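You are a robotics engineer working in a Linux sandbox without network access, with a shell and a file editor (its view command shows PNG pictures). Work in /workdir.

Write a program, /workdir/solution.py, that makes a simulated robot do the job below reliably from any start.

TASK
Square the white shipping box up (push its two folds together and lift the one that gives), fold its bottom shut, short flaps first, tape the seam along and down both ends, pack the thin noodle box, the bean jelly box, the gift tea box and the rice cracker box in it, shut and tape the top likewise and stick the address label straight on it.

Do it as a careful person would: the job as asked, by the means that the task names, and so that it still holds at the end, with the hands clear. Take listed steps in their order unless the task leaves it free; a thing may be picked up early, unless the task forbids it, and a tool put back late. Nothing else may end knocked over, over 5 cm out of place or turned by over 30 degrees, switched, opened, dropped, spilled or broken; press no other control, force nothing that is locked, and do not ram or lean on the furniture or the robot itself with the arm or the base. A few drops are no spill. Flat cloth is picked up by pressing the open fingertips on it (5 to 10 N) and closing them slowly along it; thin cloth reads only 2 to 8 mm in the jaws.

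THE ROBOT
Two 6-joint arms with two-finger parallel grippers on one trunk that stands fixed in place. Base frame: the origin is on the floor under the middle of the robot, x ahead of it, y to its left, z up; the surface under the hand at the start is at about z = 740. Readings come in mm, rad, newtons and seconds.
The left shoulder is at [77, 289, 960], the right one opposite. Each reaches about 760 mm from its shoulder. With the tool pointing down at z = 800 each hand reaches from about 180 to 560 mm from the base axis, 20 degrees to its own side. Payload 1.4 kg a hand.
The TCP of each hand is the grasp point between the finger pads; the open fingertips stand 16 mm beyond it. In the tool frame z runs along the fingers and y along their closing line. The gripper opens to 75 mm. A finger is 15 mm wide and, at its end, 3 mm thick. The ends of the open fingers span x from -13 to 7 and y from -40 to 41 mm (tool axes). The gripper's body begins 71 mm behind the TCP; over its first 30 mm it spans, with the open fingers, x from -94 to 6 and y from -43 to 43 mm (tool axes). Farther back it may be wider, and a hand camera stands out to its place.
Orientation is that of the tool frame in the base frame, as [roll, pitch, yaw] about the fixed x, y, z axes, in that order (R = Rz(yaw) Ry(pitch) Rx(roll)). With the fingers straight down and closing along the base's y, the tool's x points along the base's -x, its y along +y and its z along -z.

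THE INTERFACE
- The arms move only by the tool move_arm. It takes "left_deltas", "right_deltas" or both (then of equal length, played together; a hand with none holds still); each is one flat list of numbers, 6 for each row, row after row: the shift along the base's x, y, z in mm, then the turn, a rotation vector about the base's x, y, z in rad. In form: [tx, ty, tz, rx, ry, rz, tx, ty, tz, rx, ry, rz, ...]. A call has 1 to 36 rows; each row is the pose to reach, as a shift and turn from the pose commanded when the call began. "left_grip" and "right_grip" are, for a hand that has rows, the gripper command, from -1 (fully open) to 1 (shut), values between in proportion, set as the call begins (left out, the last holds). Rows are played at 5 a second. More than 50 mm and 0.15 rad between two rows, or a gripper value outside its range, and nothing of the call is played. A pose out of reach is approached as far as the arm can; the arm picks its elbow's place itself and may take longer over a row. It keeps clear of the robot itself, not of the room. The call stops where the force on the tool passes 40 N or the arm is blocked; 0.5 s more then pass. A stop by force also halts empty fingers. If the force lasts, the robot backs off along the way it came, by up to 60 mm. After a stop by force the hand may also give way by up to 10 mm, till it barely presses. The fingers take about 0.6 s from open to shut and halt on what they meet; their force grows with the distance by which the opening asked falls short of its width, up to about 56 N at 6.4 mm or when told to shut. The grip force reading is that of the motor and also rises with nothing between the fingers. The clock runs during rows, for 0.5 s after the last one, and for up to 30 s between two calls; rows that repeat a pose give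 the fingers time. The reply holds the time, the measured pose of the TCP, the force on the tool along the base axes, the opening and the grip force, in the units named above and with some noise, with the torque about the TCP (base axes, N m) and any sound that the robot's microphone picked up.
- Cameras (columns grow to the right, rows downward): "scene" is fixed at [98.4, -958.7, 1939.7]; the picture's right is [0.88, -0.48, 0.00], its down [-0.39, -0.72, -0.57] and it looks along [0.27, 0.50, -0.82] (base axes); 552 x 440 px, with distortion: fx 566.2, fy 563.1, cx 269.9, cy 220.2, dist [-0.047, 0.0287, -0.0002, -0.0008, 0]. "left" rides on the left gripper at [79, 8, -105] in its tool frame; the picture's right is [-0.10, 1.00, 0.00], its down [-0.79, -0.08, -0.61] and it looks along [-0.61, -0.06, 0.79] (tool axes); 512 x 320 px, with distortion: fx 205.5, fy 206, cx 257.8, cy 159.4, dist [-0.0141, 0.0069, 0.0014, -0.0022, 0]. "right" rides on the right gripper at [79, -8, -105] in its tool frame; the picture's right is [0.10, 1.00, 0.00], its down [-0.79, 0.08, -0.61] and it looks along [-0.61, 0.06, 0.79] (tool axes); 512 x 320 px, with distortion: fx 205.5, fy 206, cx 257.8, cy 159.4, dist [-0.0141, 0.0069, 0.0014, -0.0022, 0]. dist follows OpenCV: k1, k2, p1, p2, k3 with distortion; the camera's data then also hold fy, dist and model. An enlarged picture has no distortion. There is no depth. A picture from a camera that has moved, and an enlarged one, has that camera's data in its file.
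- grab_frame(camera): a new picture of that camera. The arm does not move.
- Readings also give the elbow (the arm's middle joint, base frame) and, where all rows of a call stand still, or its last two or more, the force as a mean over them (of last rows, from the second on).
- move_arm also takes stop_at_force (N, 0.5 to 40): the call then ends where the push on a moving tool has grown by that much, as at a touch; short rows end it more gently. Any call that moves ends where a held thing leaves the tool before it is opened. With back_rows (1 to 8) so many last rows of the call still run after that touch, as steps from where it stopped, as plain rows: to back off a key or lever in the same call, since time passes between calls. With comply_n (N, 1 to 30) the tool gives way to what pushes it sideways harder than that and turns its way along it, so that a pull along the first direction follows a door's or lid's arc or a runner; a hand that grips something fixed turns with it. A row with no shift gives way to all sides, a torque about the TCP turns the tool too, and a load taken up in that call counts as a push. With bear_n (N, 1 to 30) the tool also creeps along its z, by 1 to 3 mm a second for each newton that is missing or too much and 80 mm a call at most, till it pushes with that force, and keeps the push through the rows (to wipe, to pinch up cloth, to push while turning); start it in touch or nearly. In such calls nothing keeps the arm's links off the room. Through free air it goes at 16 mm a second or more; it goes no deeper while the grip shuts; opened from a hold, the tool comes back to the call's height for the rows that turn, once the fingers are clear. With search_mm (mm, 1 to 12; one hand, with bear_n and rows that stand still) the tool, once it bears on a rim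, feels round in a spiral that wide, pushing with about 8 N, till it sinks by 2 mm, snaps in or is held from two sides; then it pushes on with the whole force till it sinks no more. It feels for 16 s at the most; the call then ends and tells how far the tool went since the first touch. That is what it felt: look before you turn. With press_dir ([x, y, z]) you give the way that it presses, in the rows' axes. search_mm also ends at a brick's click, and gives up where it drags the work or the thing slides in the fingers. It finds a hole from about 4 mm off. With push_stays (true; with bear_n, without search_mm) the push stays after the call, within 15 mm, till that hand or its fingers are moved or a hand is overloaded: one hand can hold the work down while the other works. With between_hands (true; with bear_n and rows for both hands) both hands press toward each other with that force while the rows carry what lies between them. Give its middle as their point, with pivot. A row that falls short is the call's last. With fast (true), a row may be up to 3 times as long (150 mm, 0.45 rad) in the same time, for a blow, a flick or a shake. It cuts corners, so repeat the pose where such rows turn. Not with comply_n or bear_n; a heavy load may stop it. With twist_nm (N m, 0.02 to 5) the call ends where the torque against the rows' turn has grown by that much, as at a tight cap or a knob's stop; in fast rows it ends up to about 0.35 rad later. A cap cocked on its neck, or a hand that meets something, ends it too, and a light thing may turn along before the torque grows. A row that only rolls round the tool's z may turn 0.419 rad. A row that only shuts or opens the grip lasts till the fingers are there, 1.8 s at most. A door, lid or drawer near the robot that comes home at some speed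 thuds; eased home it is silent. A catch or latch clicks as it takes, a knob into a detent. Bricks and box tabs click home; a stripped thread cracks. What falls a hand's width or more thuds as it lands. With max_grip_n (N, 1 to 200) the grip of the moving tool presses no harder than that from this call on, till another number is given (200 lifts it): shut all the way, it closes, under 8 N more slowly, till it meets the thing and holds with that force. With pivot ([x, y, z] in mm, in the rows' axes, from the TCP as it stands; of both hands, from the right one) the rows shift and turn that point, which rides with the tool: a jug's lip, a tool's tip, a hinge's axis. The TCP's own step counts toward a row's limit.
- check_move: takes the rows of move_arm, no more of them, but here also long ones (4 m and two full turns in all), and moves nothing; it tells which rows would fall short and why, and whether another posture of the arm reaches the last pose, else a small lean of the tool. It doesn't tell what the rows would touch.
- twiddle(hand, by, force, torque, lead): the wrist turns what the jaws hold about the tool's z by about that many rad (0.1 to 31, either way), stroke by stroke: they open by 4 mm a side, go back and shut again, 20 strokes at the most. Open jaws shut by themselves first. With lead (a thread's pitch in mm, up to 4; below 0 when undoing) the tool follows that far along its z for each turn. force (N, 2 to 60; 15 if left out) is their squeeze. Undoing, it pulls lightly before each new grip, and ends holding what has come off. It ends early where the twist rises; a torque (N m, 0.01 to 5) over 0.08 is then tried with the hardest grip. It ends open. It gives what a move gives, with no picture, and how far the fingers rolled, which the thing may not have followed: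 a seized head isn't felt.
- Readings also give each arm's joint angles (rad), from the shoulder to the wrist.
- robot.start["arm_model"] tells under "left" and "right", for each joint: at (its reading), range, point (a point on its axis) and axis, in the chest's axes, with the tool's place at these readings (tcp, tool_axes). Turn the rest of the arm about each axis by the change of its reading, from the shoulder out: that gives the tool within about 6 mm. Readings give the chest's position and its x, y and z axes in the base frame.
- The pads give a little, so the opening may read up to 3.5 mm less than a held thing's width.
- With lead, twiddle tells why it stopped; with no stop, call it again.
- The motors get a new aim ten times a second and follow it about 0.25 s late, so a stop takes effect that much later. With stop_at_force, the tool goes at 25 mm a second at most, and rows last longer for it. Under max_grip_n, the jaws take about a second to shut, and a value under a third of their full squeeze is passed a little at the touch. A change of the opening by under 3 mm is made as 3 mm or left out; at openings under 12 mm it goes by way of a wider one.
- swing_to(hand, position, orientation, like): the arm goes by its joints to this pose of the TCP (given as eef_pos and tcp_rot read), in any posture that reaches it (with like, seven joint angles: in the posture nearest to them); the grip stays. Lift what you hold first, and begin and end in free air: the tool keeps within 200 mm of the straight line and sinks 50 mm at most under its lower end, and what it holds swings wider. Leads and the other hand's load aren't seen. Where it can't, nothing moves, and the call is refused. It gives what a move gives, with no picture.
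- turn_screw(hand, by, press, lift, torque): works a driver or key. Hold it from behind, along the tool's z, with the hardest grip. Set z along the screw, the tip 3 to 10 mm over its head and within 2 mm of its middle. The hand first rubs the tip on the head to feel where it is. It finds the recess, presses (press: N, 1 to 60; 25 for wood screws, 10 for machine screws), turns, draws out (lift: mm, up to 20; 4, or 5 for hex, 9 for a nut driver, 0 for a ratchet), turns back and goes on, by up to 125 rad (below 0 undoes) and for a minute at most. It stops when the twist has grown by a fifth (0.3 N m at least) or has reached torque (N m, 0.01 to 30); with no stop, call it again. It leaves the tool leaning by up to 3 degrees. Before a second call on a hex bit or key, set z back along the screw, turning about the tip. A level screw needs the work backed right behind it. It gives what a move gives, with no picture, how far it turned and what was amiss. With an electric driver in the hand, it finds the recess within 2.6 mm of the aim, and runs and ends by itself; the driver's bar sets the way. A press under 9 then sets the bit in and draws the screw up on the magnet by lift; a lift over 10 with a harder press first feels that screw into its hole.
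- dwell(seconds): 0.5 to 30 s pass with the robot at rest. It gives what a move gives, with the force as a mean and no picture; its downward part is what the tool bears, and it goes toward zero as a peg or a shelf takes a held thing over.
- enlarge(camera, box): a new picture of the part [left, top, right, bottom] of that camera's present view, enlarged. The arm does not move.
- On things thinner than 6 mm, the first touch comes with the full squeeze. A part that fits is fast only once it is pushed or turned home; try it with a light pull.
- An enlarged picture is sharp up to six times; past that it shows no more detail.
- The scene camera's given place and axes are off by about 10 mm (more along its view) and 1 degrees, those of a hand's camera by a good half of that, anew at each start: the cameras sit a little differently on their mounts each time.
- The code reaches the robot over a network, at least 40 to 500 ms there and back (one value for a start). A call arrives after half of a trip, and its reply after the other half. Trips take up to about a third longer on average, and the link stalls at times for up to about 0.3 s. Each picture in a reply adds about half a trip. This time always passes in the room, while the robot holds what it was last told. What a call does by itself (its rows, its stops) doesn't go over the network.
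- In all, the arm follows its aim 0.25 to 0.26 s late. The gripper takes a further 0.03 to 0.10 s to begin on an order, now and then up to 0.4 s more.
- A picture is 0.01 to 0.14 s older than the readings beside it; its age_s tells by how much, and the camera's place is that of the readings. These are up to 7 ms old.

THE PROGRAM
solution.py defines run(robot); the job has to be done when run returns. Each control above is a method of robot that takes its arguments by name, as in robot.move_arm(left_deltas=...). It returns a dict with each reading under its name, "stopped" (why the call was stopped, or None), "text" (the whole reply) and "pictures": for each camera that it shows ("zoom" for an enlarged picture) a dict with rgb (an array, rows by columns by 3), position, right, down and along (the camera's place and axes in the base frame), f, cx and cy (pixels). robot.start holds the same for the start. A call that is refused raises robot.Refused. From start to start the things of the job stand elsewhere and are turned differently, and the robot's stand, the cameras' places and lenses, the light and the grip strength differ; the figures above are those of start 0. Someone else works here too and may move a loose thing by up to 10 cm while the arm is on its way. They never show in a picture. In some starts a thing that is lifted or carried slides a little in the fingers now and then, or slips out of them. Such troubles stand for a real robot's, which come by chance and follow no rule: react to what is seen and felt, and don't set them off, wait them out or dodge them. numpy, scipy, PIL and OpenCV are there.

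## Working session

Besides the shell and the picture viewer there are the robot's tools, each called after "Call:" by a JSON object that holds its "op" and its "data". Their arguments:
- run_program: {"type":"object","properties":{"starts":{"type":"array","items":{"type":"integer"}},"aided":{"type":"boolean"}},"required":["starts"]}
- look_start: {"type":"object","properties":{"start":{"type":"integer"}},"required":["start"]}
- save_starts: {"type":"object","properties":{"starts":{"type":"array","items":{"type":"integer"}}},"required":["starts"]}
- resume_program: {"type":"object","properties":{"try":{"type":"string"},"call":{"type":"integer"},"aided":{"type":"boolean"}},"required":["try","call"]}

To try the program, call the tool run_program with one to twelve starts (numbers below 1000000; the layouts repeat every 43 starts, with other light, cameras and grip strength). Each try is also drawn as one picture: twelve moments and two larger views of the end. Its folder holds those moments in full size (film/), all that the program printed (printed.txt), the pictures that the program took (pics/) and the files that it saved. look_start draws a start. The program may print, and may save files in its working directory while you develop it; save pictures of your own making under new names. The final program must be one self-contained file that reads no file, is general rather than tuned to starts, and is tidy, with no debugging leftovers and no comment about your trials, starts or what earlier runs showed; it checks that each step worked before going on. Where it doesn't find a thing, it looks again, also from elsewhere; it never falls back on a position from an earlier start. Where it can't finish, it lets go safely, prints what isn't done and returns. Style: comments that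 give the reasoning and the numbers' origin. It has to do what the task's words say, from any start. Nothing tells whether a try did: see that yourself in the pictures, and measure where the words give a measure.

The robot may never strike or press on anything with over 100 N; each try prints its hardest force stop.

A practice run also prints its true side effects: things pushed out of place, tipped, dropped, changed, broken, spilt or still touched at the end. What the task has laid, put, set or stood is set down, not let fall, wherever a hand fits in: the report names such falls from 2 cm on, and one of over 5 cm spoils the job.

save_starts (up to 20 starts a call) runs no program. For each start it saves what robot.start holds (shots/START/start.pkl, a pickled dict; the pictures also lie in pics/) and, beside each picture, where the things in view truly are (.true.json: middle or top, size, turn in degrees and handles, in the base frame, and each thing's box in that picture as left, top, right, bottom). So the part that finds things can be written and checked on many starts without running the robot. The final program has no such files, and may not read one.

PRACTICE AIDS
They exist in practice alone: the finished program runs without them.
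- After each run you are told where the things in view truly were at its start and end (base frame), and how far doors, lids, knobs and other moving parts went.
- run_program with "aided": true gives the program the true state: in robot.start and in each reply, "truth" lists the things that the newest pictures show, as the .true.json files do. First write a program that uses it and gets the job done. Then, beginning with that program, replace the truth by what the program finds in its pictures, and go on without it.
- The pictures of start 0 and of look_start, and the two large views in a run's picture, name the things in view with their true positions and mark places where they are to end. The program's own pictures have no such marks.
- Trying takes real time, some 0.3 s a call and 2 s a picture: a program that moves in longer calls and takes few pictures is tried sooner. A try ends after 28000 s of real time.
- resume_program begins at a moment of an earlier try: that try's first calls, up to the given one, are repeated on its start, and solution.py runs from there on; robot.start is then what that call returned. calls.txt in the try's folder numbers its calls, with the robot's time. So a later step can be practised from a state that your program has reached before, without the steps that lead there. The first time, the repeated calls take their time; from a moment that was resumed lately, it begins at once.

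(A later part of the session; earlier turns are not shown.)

View /workdir/v/a.png

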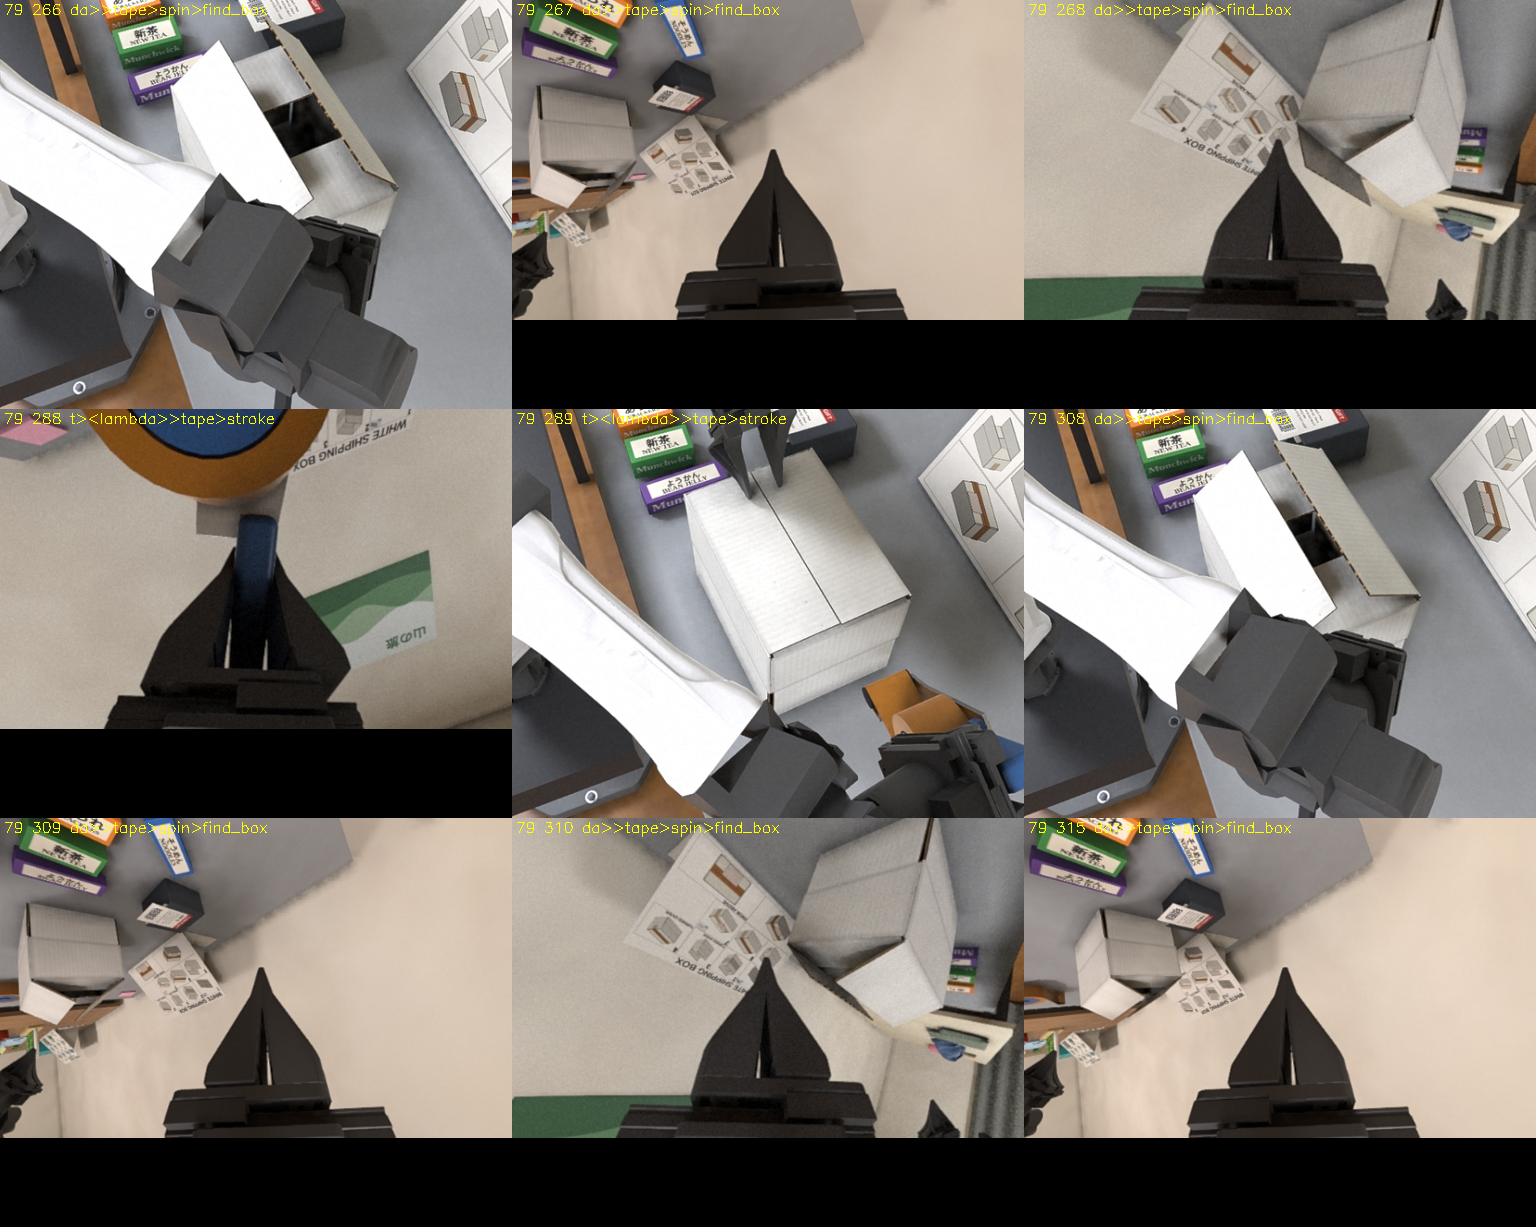

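```bash
cd /workdir && ls && wc -l src/*.py && cat d.sh
```

```text
__pycache__
arms.py
build.py
cal0.pkl
cal1.pkl
cal7.pkl
calib.py
calib2.py
calib3.py
col.py
core_old.py
core_v1.py
d.sh
design.py
design2.py
dev.py
dev2.py
dry.py
dry2.py
dv.py
ed.py
edge.py
final_100.py
gr2.py
gun.py
gunreach.py
job.py
job2.py
kin.py
label_try.py
layouts.py
lg.sh
mc.py
mkcal.py
mont.py
off.py
ofl.py
pack.py
pick.py
pics
r.sh
reach.py
rect.py
runs
shots
shut.py
solution.py
src
src_072
src_073
src_080
src_081
src_088
src_091
src_097
src_099
src_100
st.py
st_near.py
start0
surv.py
t1.py
t2.py
t3.py
t30.py
t31.py
t32.py
t33.py
t34.py
t35.py
t36.py
t37.py
t38.py
t39.py
t4.py
t40.py
t41.py
t42.py
t43.py
t5.py
t6.py
t7.py
t8.py
t_all.py
t_cr.py
t_dr.py
t_st.py
t_top.py
t_tu.py
t_x.py
top.py
tum.py
v
wrap.py
   383 src/core.py
   376 src/steps0.py
   260 src/steps1.py
   345 src/steps2.py
   335 src/steps3.py
   209 src/survey.py
   370 src/vision.py
  2278 total
#!/bin/bash
# d.sh [from to]
cd /workdir; export OMP_NUM_THREADS=1 OPENBLAS_NUM_THREADS=1; A=${1:-0}; B=${2:-42}
timeout ${T:-570} python3 dry2.py $(seq $A 2 $B) > /tmp/m1.txt 2>&1 &
timeout ${T:-570} python3 dry2.py $(seq $((A+1)) 2 $B) > /tmp/m2.txt 2>&1; wait; cat /tmp/m1.txt /tmp/m2.txt | sort -n | cut -c1-${W:-420}
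ctx18: new module steps0.py (Handling: helpers, gun, goods). choose_station sets goods aside (clearing); x=380 as last resort; right-only drag converges; choose() also weighs grazing; label station >= (415,-280). dry2.py N>=43 = made-up layouts (shifted); d.sh [from to].
```

```bash
cd /workdir && cat src/steps1.py
```

```text
from steps0 import *


class Opening(Handling):
    # ------------------------------------------------------------ making room

    def clearance(self, station, things):
        """How far these things stay from the carton, flat or turning, and from the left hand at its fold; 20 mm are plenty."""
        turning = min(thing.distance(vec(*station[:2], TABLE)) for thing in things) - 152           # half the carton's diagonal
        return min(apart([flat_block(station)], things) - 5, turning - 10, self.left_lean(station, things)[1])

    def best_station(self, things):
        """Where the carton is best worked on: near the table's edge, clear of these things, and in the left arm's reach."""
        def merit(station):
            spare = self.clearance(station, things)                     # its first 8 mm count threefold
            return min(spare, 3 * spare - 16) - abs(station[1] + 235) / 8 - max((station[0] - 400) / 8, (400 - station[0]) / 2)

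        nearest = np.clip(self.edge + 115, 400, 450)                    # any nearer, the right arm is cramped: that is the last resort
        stations = [vec(x, y, -90) for x in (nearest, nearest + 20, np.clip(self.edge + 115, 380, 450)) for y in range(-305, -210, 10)]
        return max((s for s in stations if np.linalg.norm(s[:2] - self.arm['left'].base[:2]) < 685), key=merit)

    def clearing(self, station):
        """Which of the goods near this station the left hand can set aside, in which hold and where to; or None."""
        needed = part_of(station, (10, 0), (566, 330, 14))              # the flat carton, and 150 mm for the left hand
        for name, item in sorted(self.goods.items(), key=lambda good: apart([good[1]], [flat_block(station)])):
            others = self.obstacles(name) + [flat_block(self.flat)]
            hold = apart([item], [needed]) < 0 and self.hold_for('left', item, others)
            spot = hold and self.free_spot(item, hold, others, vec(400, 150), lambda spot: apart([spot], [needed]) > 0)
            if spot:
                return name, hold, spot
        return None

    def choose_station(self):
        """Settles on the working place. The feeder has to stay where it is, but goods that leave no room are set aside."""
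        feeder = self.obstacles()[:1]
        wanted = self.best_station(feeder)
        for _ in range(8):
            if self.lost in self.goods:
                self.goods[self.lost], self.lost = self.find_item(self.lost, self.look_aside()), None
            self.station = self.best_station(self.obstacles())
            cramped = self.clearance(self.station, self.obstacles()) < min(8, self.clearance(wanted, feeder) - 3)
            move = cramped and self.clearing(wanted)
            self.note('station', self.station, self.clearance(self.station, self.obstacles()), move and (move[0], move[1], move[2].pose))  #dev
            if not move:
                return
            if not self.hand_on(*move):
                self.check_goods(self.look_aside())

    def choose_parking(self):
        """A pose for the gun, right of the carton and of the hand at its fold, in which the taping grip can take it."""
        keep_off = [flat_block(self.flat), part_of(self.station, (115, 0), (476, 274, 14))]
        spots = []
        for out in range(430, 521, 15):
            for bearing in range(-76, -39, 3):
                for yaw in bearing + vec(70, 76, 84):
                    grip = self.arm['right'].base + turn(Z, bearing) @ (out * X)
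                    gun = np.r_[(grip - turn(Z, yaw) @ TAPING.grip)[:2], yaw]
                    if gun[0] + 22 > self.edge + 35:                    # its weight well on the table
                        spots.append((min(apart(gun_blocks(gun), keep_off), 35) - abs(bearing + 55) / 3 - abs(out - 460) / 8, gun))
        for _, gun in sorted(spots, key=lambda spot: -spot[0]):
            if self.room('right', [TAPING.lying(gun, up) for up in (0, 45)]) > 0.14:
                return gun
        raise Trouble('there is no place to park the tape gun')

    def make_room(self):
        self.choose_station()
        self.parking = self.choose_parking()
        self.shift_gun([self.parking])

    def left_stop(self, flat, how, off=0.0, up=0.0, push=0.0):
        """The left fingertips at the left fold; on the table they press down, so that they do not ride over it."""
        block = flat_block(flat)
        tip = block.c - (208 + off) * block.u + up * Z
        return (*by_tip(tip, poking(block.u, *how)), push * block.u - (up <= 0) * (2 + push / 5) * Z)

    def left_lean(self, flat, things):
        """The lean and swing in which the left hand best gets at the left fold, and how far it then stays from these things."""
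        options = []
        for how in ((30, 0), (32, 25), (32, 45), (38, 0), (38, 25), (38, 45), (46, 25), (30, -20), (22, 0)):
            room = self.room('left', [self.left_stop(flat, how, *at) for at in ((10, 25), (-15, 0))])
            spare = min(100 * room, self.spare('left', self.left_stop(flat, how, 10), things))
            options.append((how, min(spare, 20)))
            if spare > 12:
                break
        return max(options, key=lambda option: option[1])

    def next_place(self):
        """Where the flat carton goes next: one that lies crosswise first to where it has room to turn, and then round by stages."""
        block, short = flat_block(self.flat), wrap(self.station[2] - self.flat[2])
        if abs(short) < 36:
            return flat_block(self.station)
        x = np.clip(self.free_to - 266, max(self.edge + 70, 340), self.station[0])      # its corners are 249 mm from its middle
        y = max((y for y in range(-320, -200, 10) if min(thing.distance(vec(x, y, TABLE)) for thing in self.obstacles()) > 266), default=-330)
        there = block.c[0] < x + 17 and abs(block.c[1] - y) < 17        # the soft arms do not drag it by much less
        return Block((x, y, block.yaw + there * np.sign(short) * 30), block.size)

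    def drag_flat(self):
        """Draws the flat carton on: with a hand on either side if there is room for the left one, which also turns it."""
        others, block, place = self.obstacles() + gun_blocks(self.gun), flat_block(self.flat), self.next_place()
        change = np.r_[(place.c - block.c)[:2], wrap(place.yaw - block.yaw)]
        for share, out in product((1, 0.6, 0.3), (175, 140, 100, 70)):
            goal = Block(block.pose + share * change, block.size)
            aside = wrap(-90 - (block.yaw + goal.yaw) / 2)
            aside *= abs(aside) > 30
            ways = {}
            for h in HANDS:
                along, across = SIDE[h] * out * cosd(aside), SIDE[h] * np.clip(out * sind(aside), -105, 105)
                start = block.at(along, across, min(0, along + 35) / 28)                # the upper layer slopes down to the left fold
                ways[h] = self.dragging(h, start, goal.at(along, across) - block.at(along, across), others, 75)
            if all(ways.values()):
                self.note('two', share, out, goal.pose)  #dev
                return self.drag(-1, **ways)
        shift = np.clip(place.c - 50 * Y - block.c, -50, 50)           # nearer, and away from what hinders the left hand
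        way = np.linalg.norm(shift) > 10 and self.dragging('right', block.at(0), shift, others, 75)
        if not way:
            raise Trouble('no hand gets at the flat carton')
        self.drag(-1, right=way)

    def lay_out(self):
        """Brings the flat carton to the station."""
        for attempt in range(16):
            self.rest()
            views = self.look()
            self.flat = self.find_flat(views)
            if self.check_goods(views):
                self.choose_station()
            miss = self.flat - self.station
            self.note('flat', self.flat, self.station, truth=True)  #dev
            has, may_have = (self.left_lean(place, self.obstacles())[1] for place in (self.flat, self.station))
            if np.abs(miss[:2]).max() < 16 and abs(wrap(miss[2])) < 6 and has > min(3, may_have - 5, 9 - attempt):
                return
            self.drag_flat()
        raise Trouble('the flat carton does not slide to the working place')

    # ------------------------------------------------------------ squaring

    def right_fold(self, flat, how, angle, off=0.0, push=0.0, up=0.0):
        """The right fingertips on the right fold when the carton has opened to this angle."""
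        block = flat_block(flat)
        steep = np.interp(angle, [2, 70, 90, 110], [1, 35, 60, 75])     # along the diagonal at first, then from above
        out = cosd(steep) * block.u + sind(steep) * Z
        corner = block.c + (38 + WIDE * cosd(angle)) * block.u + (2.5 + WIDE * sind(angle) + up) * Z
        return (*by_tip(corner + off * out, poking(-block.u, *how)), -push * out)

    def at_folds(self, flat, angle):
        """Brings the hands over the two folds of the carton, which is open to this angle. Returns their poses there, as functions."""
        lean = self.left_lean(flat, self.obstacles())[0]
        how = self.choose('right', lambda *how: [self.right_fold(flat, how, a, 12) for a in (angle, 50, 90, 140)],
                          [(20, 0), (20, 15), (22, 30), (26, 45)][:3 if angle < 10 else None], 0.1)
        stop, fold = (lambda *a: self.left_stop(flat, lean, *a)), (lambda *a, **k: self.right_fold(flat, how, *a, **k))
        over = fold(angle, 9, up=85) if angle < 10 else self.right_fold(flat, (26, 45), angle, 9, up=45)
        self.swing(left=self.above('left', stop(10), 110), right=self.in_reach('right', over), grip={'left': 1, 'right': 1})
        self.move(left=stop(10, 20), right=fold(angle, 9, up=12))
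        return stop, fold

    def crack_open(self, height):
        """Pushes the two folds together and lifts the right one. Returns the hands' poses, or None if the carton stayed flat.

        height: of the right fingertips over the table. They have to meet the crease itself: 2 mm higher they
        slip over the fold, lower they only push the under layer."""
        flat = self.flat.copy()
        stop, fold = self.at_folds(flat, 2)
        self.move(left=stop(10, -1), right=fold(2, 9, up=-13), speed=40)
        table, crease = self.tip('left')[2], self.tip('right')[2] + height
        self.uneven = self.tip('right')[2] - table                      # how much higher the right arm reads than the left one
        up = crease - TABLE - 8.4
        for _ in range(8):
            self.move(right=fold(2, 6, up=up), speed=40)
            miss = crease - self.tip('right')[2]
            if abs(miss) < 0.5:
                break
            up += 0.8 * miss
        self.note('crease', crease, _, miss)  #dev
        # The left fingers push the carton on to the right ones. On the table they would jam, and 5 mm over it they climb the fold.
        for hover in (2, 0.5, -1):
            self.move(left=[stop(off, table + hover - TABLE)[:2] for off in (10, -17)], speed=20)
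            self.note('slid', hover, self.tip('left')[2] - table)  #dev
            if self.tip('left')[2] < table + 5:
                break
            self.move(left=[stop(-17, 16), stop(10, 16), stop(10, -1)], speed=40)
        flat[:2] += 5 * flat_block(flat).u[:2]
        self.move(left=stop(0, -1, 5), right=fold(2, push=5, up=up - 1))
        self.move(left=stop(0, -1, 11), right=fold(5, push=11), hold=1)
        span = lambda: np.linalg.norm(self.tip('right') - self.tip('left'))
        before = span()
        if before > 390:
            self.move(left=[stop(0, -1, push) for push in (22, 22, 22, 11, 11)],
                      right=[fold(a, push=push) for a, push in ((7, 22), (17, 22), (17, 22), (20, 11), (36, 11))], speed=50, hold=1)
        self.note('span', before, before - span(), truth=True)  #dev
        if 6 < before - span() < 35:                                    # open to 30 degrees, the diagonal is 14 mm shorter
            return stop, fold
        self.move(left=stop(0, -2, 3), right=fold(20 if before > 390 else 10, push=3), speed=60)
        self.move(left=[stop(8, 30), stop(8, 90)], right=[self.in_reach('right', fold(15, 25, up=up)) for up in (0, 70)], speed=50)
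        self.rest()
        return None

    def bend_over(self, stop, fold, angle):
        """Bends the carton from this angle on to its stop at 135 degrees; after 8 s there, it springs back to about square."""
        self.move(left=stop(0, -2, 5), right=[fold(a, push=6) for a in np.linspace(angle, 82, 4)], speed=70)
        self.move(left=stop(0, -1, 1), right=fold(93, push=9))
        self.move(left=[stop(12, 15), stop(45, 90), stop(160, 170)])
        self.move(right=[fold(a, push=7) for a in (105, 120, 134)], speed=60, hold=40)
        self.note('over', truth=True)  #dev
        self.move(right=[fold(a, push=push) for a, push in ((120, 4), (105, 2), (97, 0))] + [fold(97, up=25)], speed=50)
        self.move(right=self.above('right', fold(97), 260))
        self.rest()

    def square(self):
        """Opens the flat carton to a tube."""
        for height in (8.5, 7.7, 9.2, 8.3, 7.0, 10.0):
            if self.box:
                return
            self.lay_out()
            hands = self.crack_open(height)
            if hands:
                self.box = Block(self.flat, TUBE.size)
                return self.bend_over(*hands, 45)
        raise Trouble('the flat carton does not open')

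    def square_again(self):
        """Bends a tube that leans back toward flat over once more."""
        angle = min(90 - self.shear, 80)
        stop, fold = self.at_folds(self.box.pose, angle)
        self.move(left=stop(10, 3), right=fold(angle, 9), speed=40)
        self.move(left=stop(-3, 3), speed=20)
        self.bend_over(stop, fold, angle)

    def tumble(self, pinch, high, low, ahead, bias=0.0):
        """Tips the carton a quarter turn away from the robot: pinched off its middle by its ends, it swings by its own weight.

        pinch: across and height of the fingertips; they rise to `high`, go `ahead` of the station and sink to `low`.
        bias: how much higher the right ones take it, which presses a leaning tube toward square."""
        box, station = self.box, Block(self.station, (0, 0, 0))

        def at(h, how, p, u, off=0.0, push=0.0):
            inward = -SIDE[h] * u
            return (*by_tip(p + SIDE[h] * bias / 2 * Z - (LONG / 2 + 4 + off) * inward, poking(inward, *how)), push * inward)

        start = box.c + pinch[0] * box.v + pinch[1] * Z
        top, end = station.at(0, ahead, high), station.at(0, ahead, low)
        over = lambda p: p * [1, 1, 0] + (TABLE + 200) * Z
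        how = {h: self.choose(h, lambda *how: [at(h, how, over(start), box.u, 50), at(h, how, start, box.u, 14), at(h, how, start, box.u),
                                               at(h, how, top, station.u), at(h, how, over(end), station.u, 50)],
                              [(lean, swing) for swing in (0, 20, 35) for lean in (38, 46, 54)]) for h in HANDS}
        self.note('tumble', how)  #dev
        taking = lambda *a, **k: {h: at(h, how[h], start, box.u, *a, **k) for h in HANDS}
        both = lambda p, *a, **k: {h: at(h, how[h], p, station.u, *a, **k) for h in HANDS}
        self.swing(**{h: self.in_reach(h, at(h, how[h], over(start), box.u, 50)) for h in HANDS}, grip={'left': 1, 'right': 1})
        self.move(**taking(14))
        self.settle(**taking(14))
        self.move(**taking(-6), speed=30)
        self.move(**taking(push=9.5))
        self.note('pinch', truth=True)  #dev
        self.move(**both(top, push=9.5), speed=60, hold=6)
        self.note('top', truth=True)  #dev
        self.move(**both(end, push=9), speed=30)
        self.move(**{h: [both(end)[h], both(end, 30)[h]] for h in HANDS}, speed=60)
        self.move(**{h: self.in_reach(h, pose) for h, pose in both(over(end), 50).items()})
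        self.rest()
        self.box = Block(self.station, box.size)
```

```bash
cd /workdir && cat src/steps0.py
```

```text
from survey import *

LONG, WIDE = 240.0, 170.0           # the carton between its creases; the card adds 3.5 mm all round
SIDE = {'left': -1, 'right': 1}


def gun_blocks(pose):
    return [part_of(pose, (-90, -18), (128, 22, 45)), part_of(pose, (38, 9), (100, 100, 58)), part_of(pose, (110, -25), (88, 75, 58))]


def halfway(gun, target):
    """The gun is turned late on its way, so that its nose first gets clear of what it lay beside."""
    return np.r_[(gun[:2] + target[:2]) / 2, gun[2] + wrap(target[2] - gun[2]) / 5]


def apart(some, others):
    return min(min(a.distance(b.outline()).min(), b.distance(a.outline()).min()) for a in some for b in others)


def poking(toward, lean, swing=0.0):
    """Fingers leaning `lean` degrees, their tips' edge level, pointing `toward` but turned `swing` degrees away from the robot."""
    away = cross(Z, toward) * np.sign(cross(Z, toward)[0])
    ahead = cosd(swing) * toward + sind(swing) * away
    return tool(sind(lean) * ahead - cosd(lean) * Z, sind(swing) * toward - cosd(swing) * away)


# The outline of the shut fingers: points on their four edges, from the tip up (tool axes).
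SHUT_FINGERS = np.array([(x, s * (3 + 0.33 * d), -d) for d in range(0, 50, 2) for s in (-1, 1)
                         for x in (6, -np.interp(d, [0, 24, 38, 52], [7, 22, 33, 50]))])


def against(p, n, R, edge):
    """The pose in which the shut fingers, their tip as high as p, touch a wall over p; it faces n and ends at the height `edge`."""
    points = SHUT_FINGERS @ R.T
    points = points[points[:, 2] <= edge - p[2]]
    depth = points @ n
    return by_tip(p - points[depth < depth.min() + 1].mean(0) * [1, 1, 0], R)


def raised(pose, by):
    return pose[0] + by * Z, pose[1]


def holding(item, hold, up=0.0, roll=0.0):
    """The hand's pose at an item, `up` mm higher and rolled about the item's length.

    hold: which way along the item the hand faces, its lean along and its tilt across it, its skew to it, and the tips' offset."""
    way, lean, tilt, skew, offset = hold
    ahead, (_, width, height) = way * item.u, item.size
    tips = max(height - 20, 8 + (width / 2 + 4) * abs(sind(tilt))) * Z + offset * ahead
    rolled = turn(item.u, roll)
    return by_tip(item.c + (up + width / 2 * abs(sind(roll))) * Z + rolled @ tips,
                  rolled @ turn(Z, skew) @ turn(item.u, tilt) @ tool(sind(lean) * ahead - cosd(lean) * Z, -ahead))


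def width_in(item, hold):
    """How wide the item is between the fingers, which are 15 mm broad."""
    return (item.size[1] + 15 * abs(sind(hold[3]))) / cosd(hold[3])


def jaws(gap):
    """The gripper command for this opening."""
    return max(-1, 1 - gap / 37.5)


class GunHold:
    """A grip on the gun's handle, `along` mm from the gun's middle, the fingers leaning toward the roll."""
    WEIGHT, CENTRE, ROLLER = 4.7, vec(22, -3, 29), vec(141.5, -50.5, 29)

    def __init__(self, along, lean, camera):
        self.grip = vec(along, -18, 29)
        self.axes = tool(sind(lean) * X - cosd(lean) * Z, camera * X)          # the tool's axes in the gun's

    def in_tool(self, point):
        return (point - self.grip) @ self.axes

    def lying(self, gun, up=0.0, tilt=0.0):
        """The hand's pose at a gun that lies on the table."""
        G = turn(Z, gun[2])
        return vec(gun[0], gun[1], TABLE + up) + G @ self.grip, G @ turn(X, tilt) @ self.axes

    def rolling(self, roller, backward, lean, push=0 * Z):
        """The hand's pose with the roller at this point and the gun upright, its top leaning away from `backward`."""
        down = -cosd(lean) * Z - sind(lean) * backward
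        side = cross(-Z, backward)
        R = np.c_[down, cross(side, down), side] @ self.axes
        return roller - R @ self.in_tool(self.ROLLER), R, push


# Only with the camera toward the roll do the wrist's limits allow taping; the gun has to be parked to suit that grip.
TAPING = GunHold(-53, 18, 1)
# How high the hands carry the goods: the left one over the feeder, the right one over the open flaps.
CLEAR = {'left': 130, 'right': 235}


class Handling(Survey):
    def obstacles(self, but=None):
        feeder = part_of(self.label, (14, 0), (143, 120, 76))           # with the label's overhang
        return [feeder] + [item for name, item in self.goods.items() if name != but]

    def outward(self, h, p, lean, x=None):
        """Fingers leaning away from the arm's foot, which lengthens its reach."""
        ahead = unit((p - self.arm[h].base) * [1, 1, 0])
        return tool(sind(lean) * ahead - cosd(lean) * Z, -ahead - Z if x is None else x)

    def spare(self, h, pose, blocks, gap=0.0):
        """How far the arm stays from the blocks with its hand at this pose, or swinging from one pose to another."""
        ends = [self.arm[h].posture(end)[0] for end in (pose if isinstance(pose, list) else [pose])]
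        balls = np.vstack([part for q in np.linspace(ends[0], ends[-1], 8 * len(ends) - 7) for part in self.arm[h].parts(q, gap)[:7]])
        return min((block.distance(balls[:, :3]) - balls[:, 3]).min() for block in blocks)

    def choose(self, h, way, options, enough=0.15):
        """The first of the options for which the poses way(*option) are well in reach and 4 mm clear of the things, else the best."""
        best = None
        for option in options:
            poses = way(*option)
            spare = min(self.spare(h, pose, self.obstacles()) for pose in poses)
            room = min(self.room(h, poses), enough + (spare - 4) / 100)
            if room >= enough:
                return option
            if best is None or room > best[0]:
                best = room, option
        return best[1]

    def in_reach(self, h, pose):
        """A pose in free air, shifted toward the arm's foot or away from it as far as its reach demands."""
        inward = unit((self.arm[h].base - pose[0]) * [1, 1, 0])
        inward *= 1 if np.hypot(*(pose[0] + pose[1] @ WRIST - self.arm[h].base)[:2]) > 330 else -1
        options = []
        for by in range(0, 200, 10):
            shifted = pose[0] + by * inward, pose[1]
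            room = min(self.room(h, [shifted]), 0.1)
            options.append((room - by / 2000, shifted))                 # a shift that gains next to nothing is not made
            if room == 0.1:
                break
        return max(options, key=lambda option: option[0])[1]

    def above(self, h, pose, height):
        return self.in_reach(h, raised(pose, TABLE + height - pose[0][2]))

    def lane(self, h, pose, height):
        """The way straight up from a pose to this height, bent toward the arm's foot only where its reach demands."""
        return [self.above(h, pose, z) for z in np.linspace(pose[0][2] - TABLE, height, 5)[1:]]

    def back_off(self, h):
        """From wherever it is, the hand lets go, draws back along its fingers and rises over the things near it."""
        if np.abs(self.joints(h) - np.radians(WATCH[h])).max() < 0.2:
            return
        p, R = self.pose(h)
        if h == 'right' or self.slant is None:
            self.move(**{h: (p, R)}, hold=3, grip={h: max(-1, 1 - (self.gap(h) + 12) / 37.5)}, max_grip_n=200)
        back = self.in_reach(h, (p - 45 * R[:, 2], R))
        crosses = self.box and (self.box.distance(p) < 120 or SIDE[h] * (p[1] - self.box.c[1]) > 0)
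        self.move(**{h: [back] + self.lane(h, back, max(back[0][2] - TABLE, self.box.size[2] + 55 if crosses else 0, 150))}, speed=60)

    def recover(self):
        """After trouble: what a hand still carries is put back, and both hands come to rest."""
        for h in HANDS:
            if h in self.held:
                self.grip(h, 1, 8)                                      # gently shut jaws take a second to show that they are empty
            if h in self.held and self.gap(h) < 10:                     # the gun's handle and the goods are over 20 mm thick
                self.lost = self.held.pop(h)[0]
                self.strayed.add(self.lost)
                self.arm[h].load, self.arm[h].works_at = (0.0, 0 * Z), TIP * Z
            if h in self.held:
                self.move(**{h: self.in_reach(h, raised(self.pose(h), 50))}, speed=60)
                self.held[h][1]()
            self.back_off(h)
        self.rest()

    def dragging(self, h, start, shift, others, gap=0.0):
        """The way on which the fingertips, pressed on a thing's top, draw it along; None if there is no room for the hand."""
        end = start + shift + np.clip(shift / 2, -10, 10)               # the thing trails the soft arm by that much
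        push = 1.5 * shift / max(np.linalg.norm(shift), 1) - 5 * Z
        for lean in range(0, 41, 8):                                    # fingers that lean further slide on the card
            at = lambda p, push=0 * Z: (*by_tip(p, self.outward(h, start, lean)), push)
            way = [at(start + 30 * Z), at(start + 8 * Z), at(start - 2 * Z, -5 * Z), at(start - 2 * Z, push), at(end - 2 * Z, push), at(end), at(end + 50 * Z)]
            if self.room(h, way, gap) > 0.08 and min(self.spare(h, at(p), others, gap) for p in (start, (start + end) / 2, end)) > 5:
                return way
        return None

    def drag(self, grip, **ways):
        self.swing(**{h: self.above(h, way[0], 150) for h, way in ways.items()}, grip={h: grip for h in ways})
        self.move(**{h: way[0] for h, way in ways.items()})
        self.move(**{h: way[1:] for h, way in ways.items()}, speed=70)

    # ------------------------------------------------------------ the tape gun

    def take_gun(self, hold, tilt=0.0):
        """Grips the gun where it lies. Returns False if it is not as expected, so that the caller plans anew."""
        at = lambda up: hold.lying(self.gun, up, tilt)
        self.swing(right=self.above('right', at(0), 150), hold=1, grip={'right': -0.7})
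        before = self.gun
        self.see_gun()
        if np.abs(wrap(self.gun - before)).max() > 10:
            return False
        self.move(right=at(45))
        self.settle(right=at(45))
        if self.gun_has_moved():
            return False
        self.move(right=at(2), speed=50)
        self.grip('right', 1, 6, max_grip_n=200)
        if not 14 < self.gap('right') < 28:                             # the handle is 22 mm thick
            self.grip('right', -0.7)
            self.move(right=at(60))
            return False
        self.arm['right'].load = (hold.WEIGHT, hold.in_tool(hold.CENTRE))
        self.held['right'] = 'gun', lambda: self.bring_gun(hold, self.gun)
        return True

    def bring_gun(self, hold, gun):
        self.swing(right=self.above('right', hold.lying(gun), 175))
        self.lay_gun(hold, gun)

    def lay_gun(self, hold, gun):
        self.move(right=hold.lying(gun, 22))
        self.settle(right=hold.lying(gun, 22), within=3, tries=1)
        self.move(right=hold.lying(gun, 2), speed=40)
        self.arm['right'].load, self.arm['right'].works_at = (0.0, 0 * Z), TIP * Z
        self.move(right=hold.lying(gun, 1))
        self.gun = gun
        del self.held['right']
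        self.grip('right', -0.7)
        self.move(right=[hold.lying(gun, 45), self.above('right', hold.lying(gun), 150)], hold=1)

    def gun_route(self, targets):
        """The first of the targets to which one grip brings the gun, or else a place where it lies turned part of the way; and that grip."""
        short = wrap(targets[0][2] - self.gun[2])
        stages = [np.r_[(self.home + self.parking)[:2] / 2, self.gun[2] + np.sign(short) * by] for by in (100, 70, 40) if by < abs(short)]
        best = -np.inf, None
        for group in (targets, stages):
            for tilt, target, camera, lean in product((0, -6, -12, -18, 6, 12, 18), group, (-1, 1), (0, 15, 30, 43, -15)):
                hold = GunHold(-72, lean, camera)
                way = [hold.lying(self.gun, 0, tilt), hold.lying(self.gun, 45, tilt), hold.lying(halfway(self.gun, target), 24), hold.lying(target, 45), hold.lying(target)]
                room = self.room('right', way)
                if room > best[0] and self.box:
                    room = min(room, self.spare('right', way[0], [self.box], 64) / 50)
                if room >= 0.1:
                    return target, hold, tilt
                best = max(best, (room, (target, hold, tilt)), key=lambda option: option[0])
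        return best[1]

    def shift_gun(self, targets):
        """Carries the gun, just off the table, to the first of the targets that is in reach."""
        at = lambda target: np.linalg.norm(self.gun[:2] - target[:2]) < 15 and abs(wrap(self.gun[2] - target[2])) < 6
        if self.lost == 'gun':
            self.gun, self.lost = self.find_gun(self.look_aside()), None
        if at(targets[0]):
            return
        for _ in range(6):
            target, hold, tilt = self.gun_route(targets)
            self.note('shift gun', self.gun, target, hold.axes[:, 2], hold.axes[0, 0], tilt)  #dev
            if self.take_gun(hold, tilt):
                self.move(right=hold.lying(self.gun, 24, tilt), speed=60)
                self.move(right=hold.lying(halfway(self.gun, target), 24))
                self.lay_gun(hold, target)
                self.see_gun()
                self.note('gun lies', self.gun, truth=True)  #dev
                if at(target) and any(target is final for final in targets):
                    return self.rest('right')
        raise Trouble('the tape gun does not go where it should')

    # ------------------------------------------------------------ the goods

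    def fits(self, h, item, hold, others, stretch=540):
        """Whether the hand reaches the item in this way without touching anything, its wrist at most `stretch` from the arm's foot."""
        pose, gap = holding(item, hold), width_in(item, hold) + 16
        if np.hypot(*(pose[0] + pose[1] @ WRIST - self.arm[h].base)[:2]) > stretch:
            return False
        parts = hand_parts(pose, gap)
        hand, body = np.vstack(parts + hand_parts(pose, item.size[1])[:2]), np.vstack(parts[2:])
        if min([(block.distance(hand[:, :3]) - hand[:, 3]).min() for block in others]
               + [(np.minimum(item.distance(body[:, :3]), body[:, 2] - TABLE) - body[:, 3]).min()]) < 4:
            return False
        if self.room(h, [pose, holding(item, hold, 60)], gap) < 0.06 or self.spare(h, pose, others, gap) < 3:
            return False
        # On the way up the hand may not graze anything, nor the item the carton.
        return all(self.spare(h, up, others, gap) > 3 and others[-1].distance(item.outline() + up[0] - pose[0]).min() > 3
                   for up in self.lane(h, pose, CLEAR[h]))

    def hold_for(self, h, item, others, askew=False):
        """The plainest hold in which this hand can take the item, or None.

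        The right hand has to hold it square, to fit into the carton. The left one may as a last resort take it askew,
        near one end and with the arm almost straight."""
        out = unit((item.c - self.arm[h].base) * [1, 1, 0])
        leans, tilts = ((0, -12, 12, -24, 24, 34, 44), (0, 7, 14)) if h == 'left' else ((0,), (0,))
        skews, offsets = ((0, 12, 22), np.arange(0, 20 - item.size[0] / 2, -14)) if askew else ((0,), (0, -12))
        beside, holds = np.sign(item.v @ out), []
        for way, lean, tilt, skew, offset in product((1, -1), leans, tilts, skews, offsets):
            away = np.sign(way * item.u @ out)
            holds.append((way, lean * away, tilt * beside, skew * beside * np.sign(item.u @ out), offset * away))
        effort = lambda hold: np.abs(hold[1:]) @ [1, 2.5, 1, 2] - 10 * hold[0] * item.u @ out
        return next((hold for hold in sorted(holds, key=effort) if self.fits(h, item, hold, others, 578 if askew else 540)), None)

    def free_spot(self, item, hold, others, middle, suits):
        """Another place that suits, as near to `middle` as may be, where the left hand can set the item down; or None."""
        spots = [(x, y, yaw) for x, y in grid(middle, 170, 20) for yaw in range(-150, 91, 15)]
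        for x, y, yaw in sorted(spots, key=lambda s: np.hypot(*(s[:2] - middle)) + abs(s[2]) / 2):
            spot = Block((x, y, yaw + 90 * (hold[0] - 1)), item.size)
            rim = spot.outline()
            if np.linalg.norm(spot.c - item.c) < 20 and abs(wrap(spot.yaw - item.yaw, 180)) < 20:
                continue
            if rim[:, 0].min() > self.edge + 10 and min(block.distance(rim).min() for block in others) > 20:
                if (self.fits('left', spot, hold, others) and suits(spot)
                        and self.spare('left', [self.above('left', holding(end, hold), CLEAR['left']) for end in (item, spot)], others, 64) > 8):
                    return spot
        return None

    def still_there(self, h, name, hold):
        """Looks at the item from the approaching hand. Returns False if it has to be planned for anew."""
        before = self.goods[name]
        if not self.follow(name, self.look(h)):
            self.strayed.add(name)
            return False
        return self.goods[name].is_like(before) and self.room(h, [holding(self.goods[name], hold)]) > -0.03

    def take(self, h, name, hold, lift=55):
        """Picks the item up. Returns False, the hand over its place, if it is not as expected."""
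        at = lambda up: holding(self.goods[name], hold, up)
        least, most = self.goods[name].size[1], width_in(self.goods[name], hold)
        lane = self.lane(h, at(60), CLEAR[h])
        self.swing(**{h: lane[-1]}, grip={h: jaws(most + 18)})
        self.move(**{h: lane[-2::-1] + [at(60)]}, hold=1)
        if not self.still_there(h, name, hold):
            return False
        self.move(**{h: at(40)})
        self.settle(**{h: at(40)})
        if not self.still_there(h, name, hold):
            return False
        self.move(**{h: at(0)}, speed=60)
        if self.pose(h)[0][2] < at(11)[0][2]:                           # else a finger stands on it
            self.settle(**{h: at(0)}, within=2, tries=1)
            self.grip(h, 1, 8, max_grip_n=14)                           # enough for 100 g, and it leaves no dent
        self.note('gripped', name, self.gap(h), least)  #dev
        if not least - 6 < self.gap(h) < most + 4:
            self.strayed.add(name)
            self.grip(h, jaws(most + 18))
            self.move(**{h: at(60)}, speed=70)
            return False
        self.held[h] = name, lambda: self.bring(h, self.goods[name], hold)
        self.move(**{h: at(lift)}, speed=70)
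        return True

    def lies(self, name, item):
        self.goods[name] = item

    def bring(self, h, item, hold):
        self.move(**{h: self.lane(h, self.goal(h), max(CLEAR[h], self.goal(h)[0][2] - TABLE))})
        lane = self.lane(h, holding(item, hold, 60), CLEAR[h])
        self.swing(**{h: lane[-1]})
        self.move(**{h: lane[-2::-1]})
        self.put(h, item, hold)

    def put(self, h, item, hold, roll=0.0):
        self.move(**{h: holding(item, hold, 25, roll)}, speed=100)
        self.settle(**{h: holding(item, hold, 25, roll)})
        self.let_go(h, item, hold, roll)

    def let_go(self, h, item, hold, roll=0.0):
        at = lambda up: holding(item, hold, up, roll)
        self.move(**{h: at(1)}, speed=40)
        if self.gap(h) < item.size[1] - 8:
            raise Trouble('the ' + self.held[h][0] + ' is no longer in the hand')
        self.lies(self.held.pop(h)[0], item)
        self.grip(h, jaws(width_in(item, hold) + 9), max_grip_n=200)
        self.move(**{h: at(45)}, speed=70)

    def hand_on(self, name, hold, spot):
        """The left hand, which does not reach into the carton, sets the item down elsewhere. Returns whether it has."""
        taken = self.take('left', name, hold)
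        if taken:
            self.bring('left', spot, hold)
        self.move(left=self.above('left', self.goal('left'), 150))
        self.rest('left')
        return taken
```

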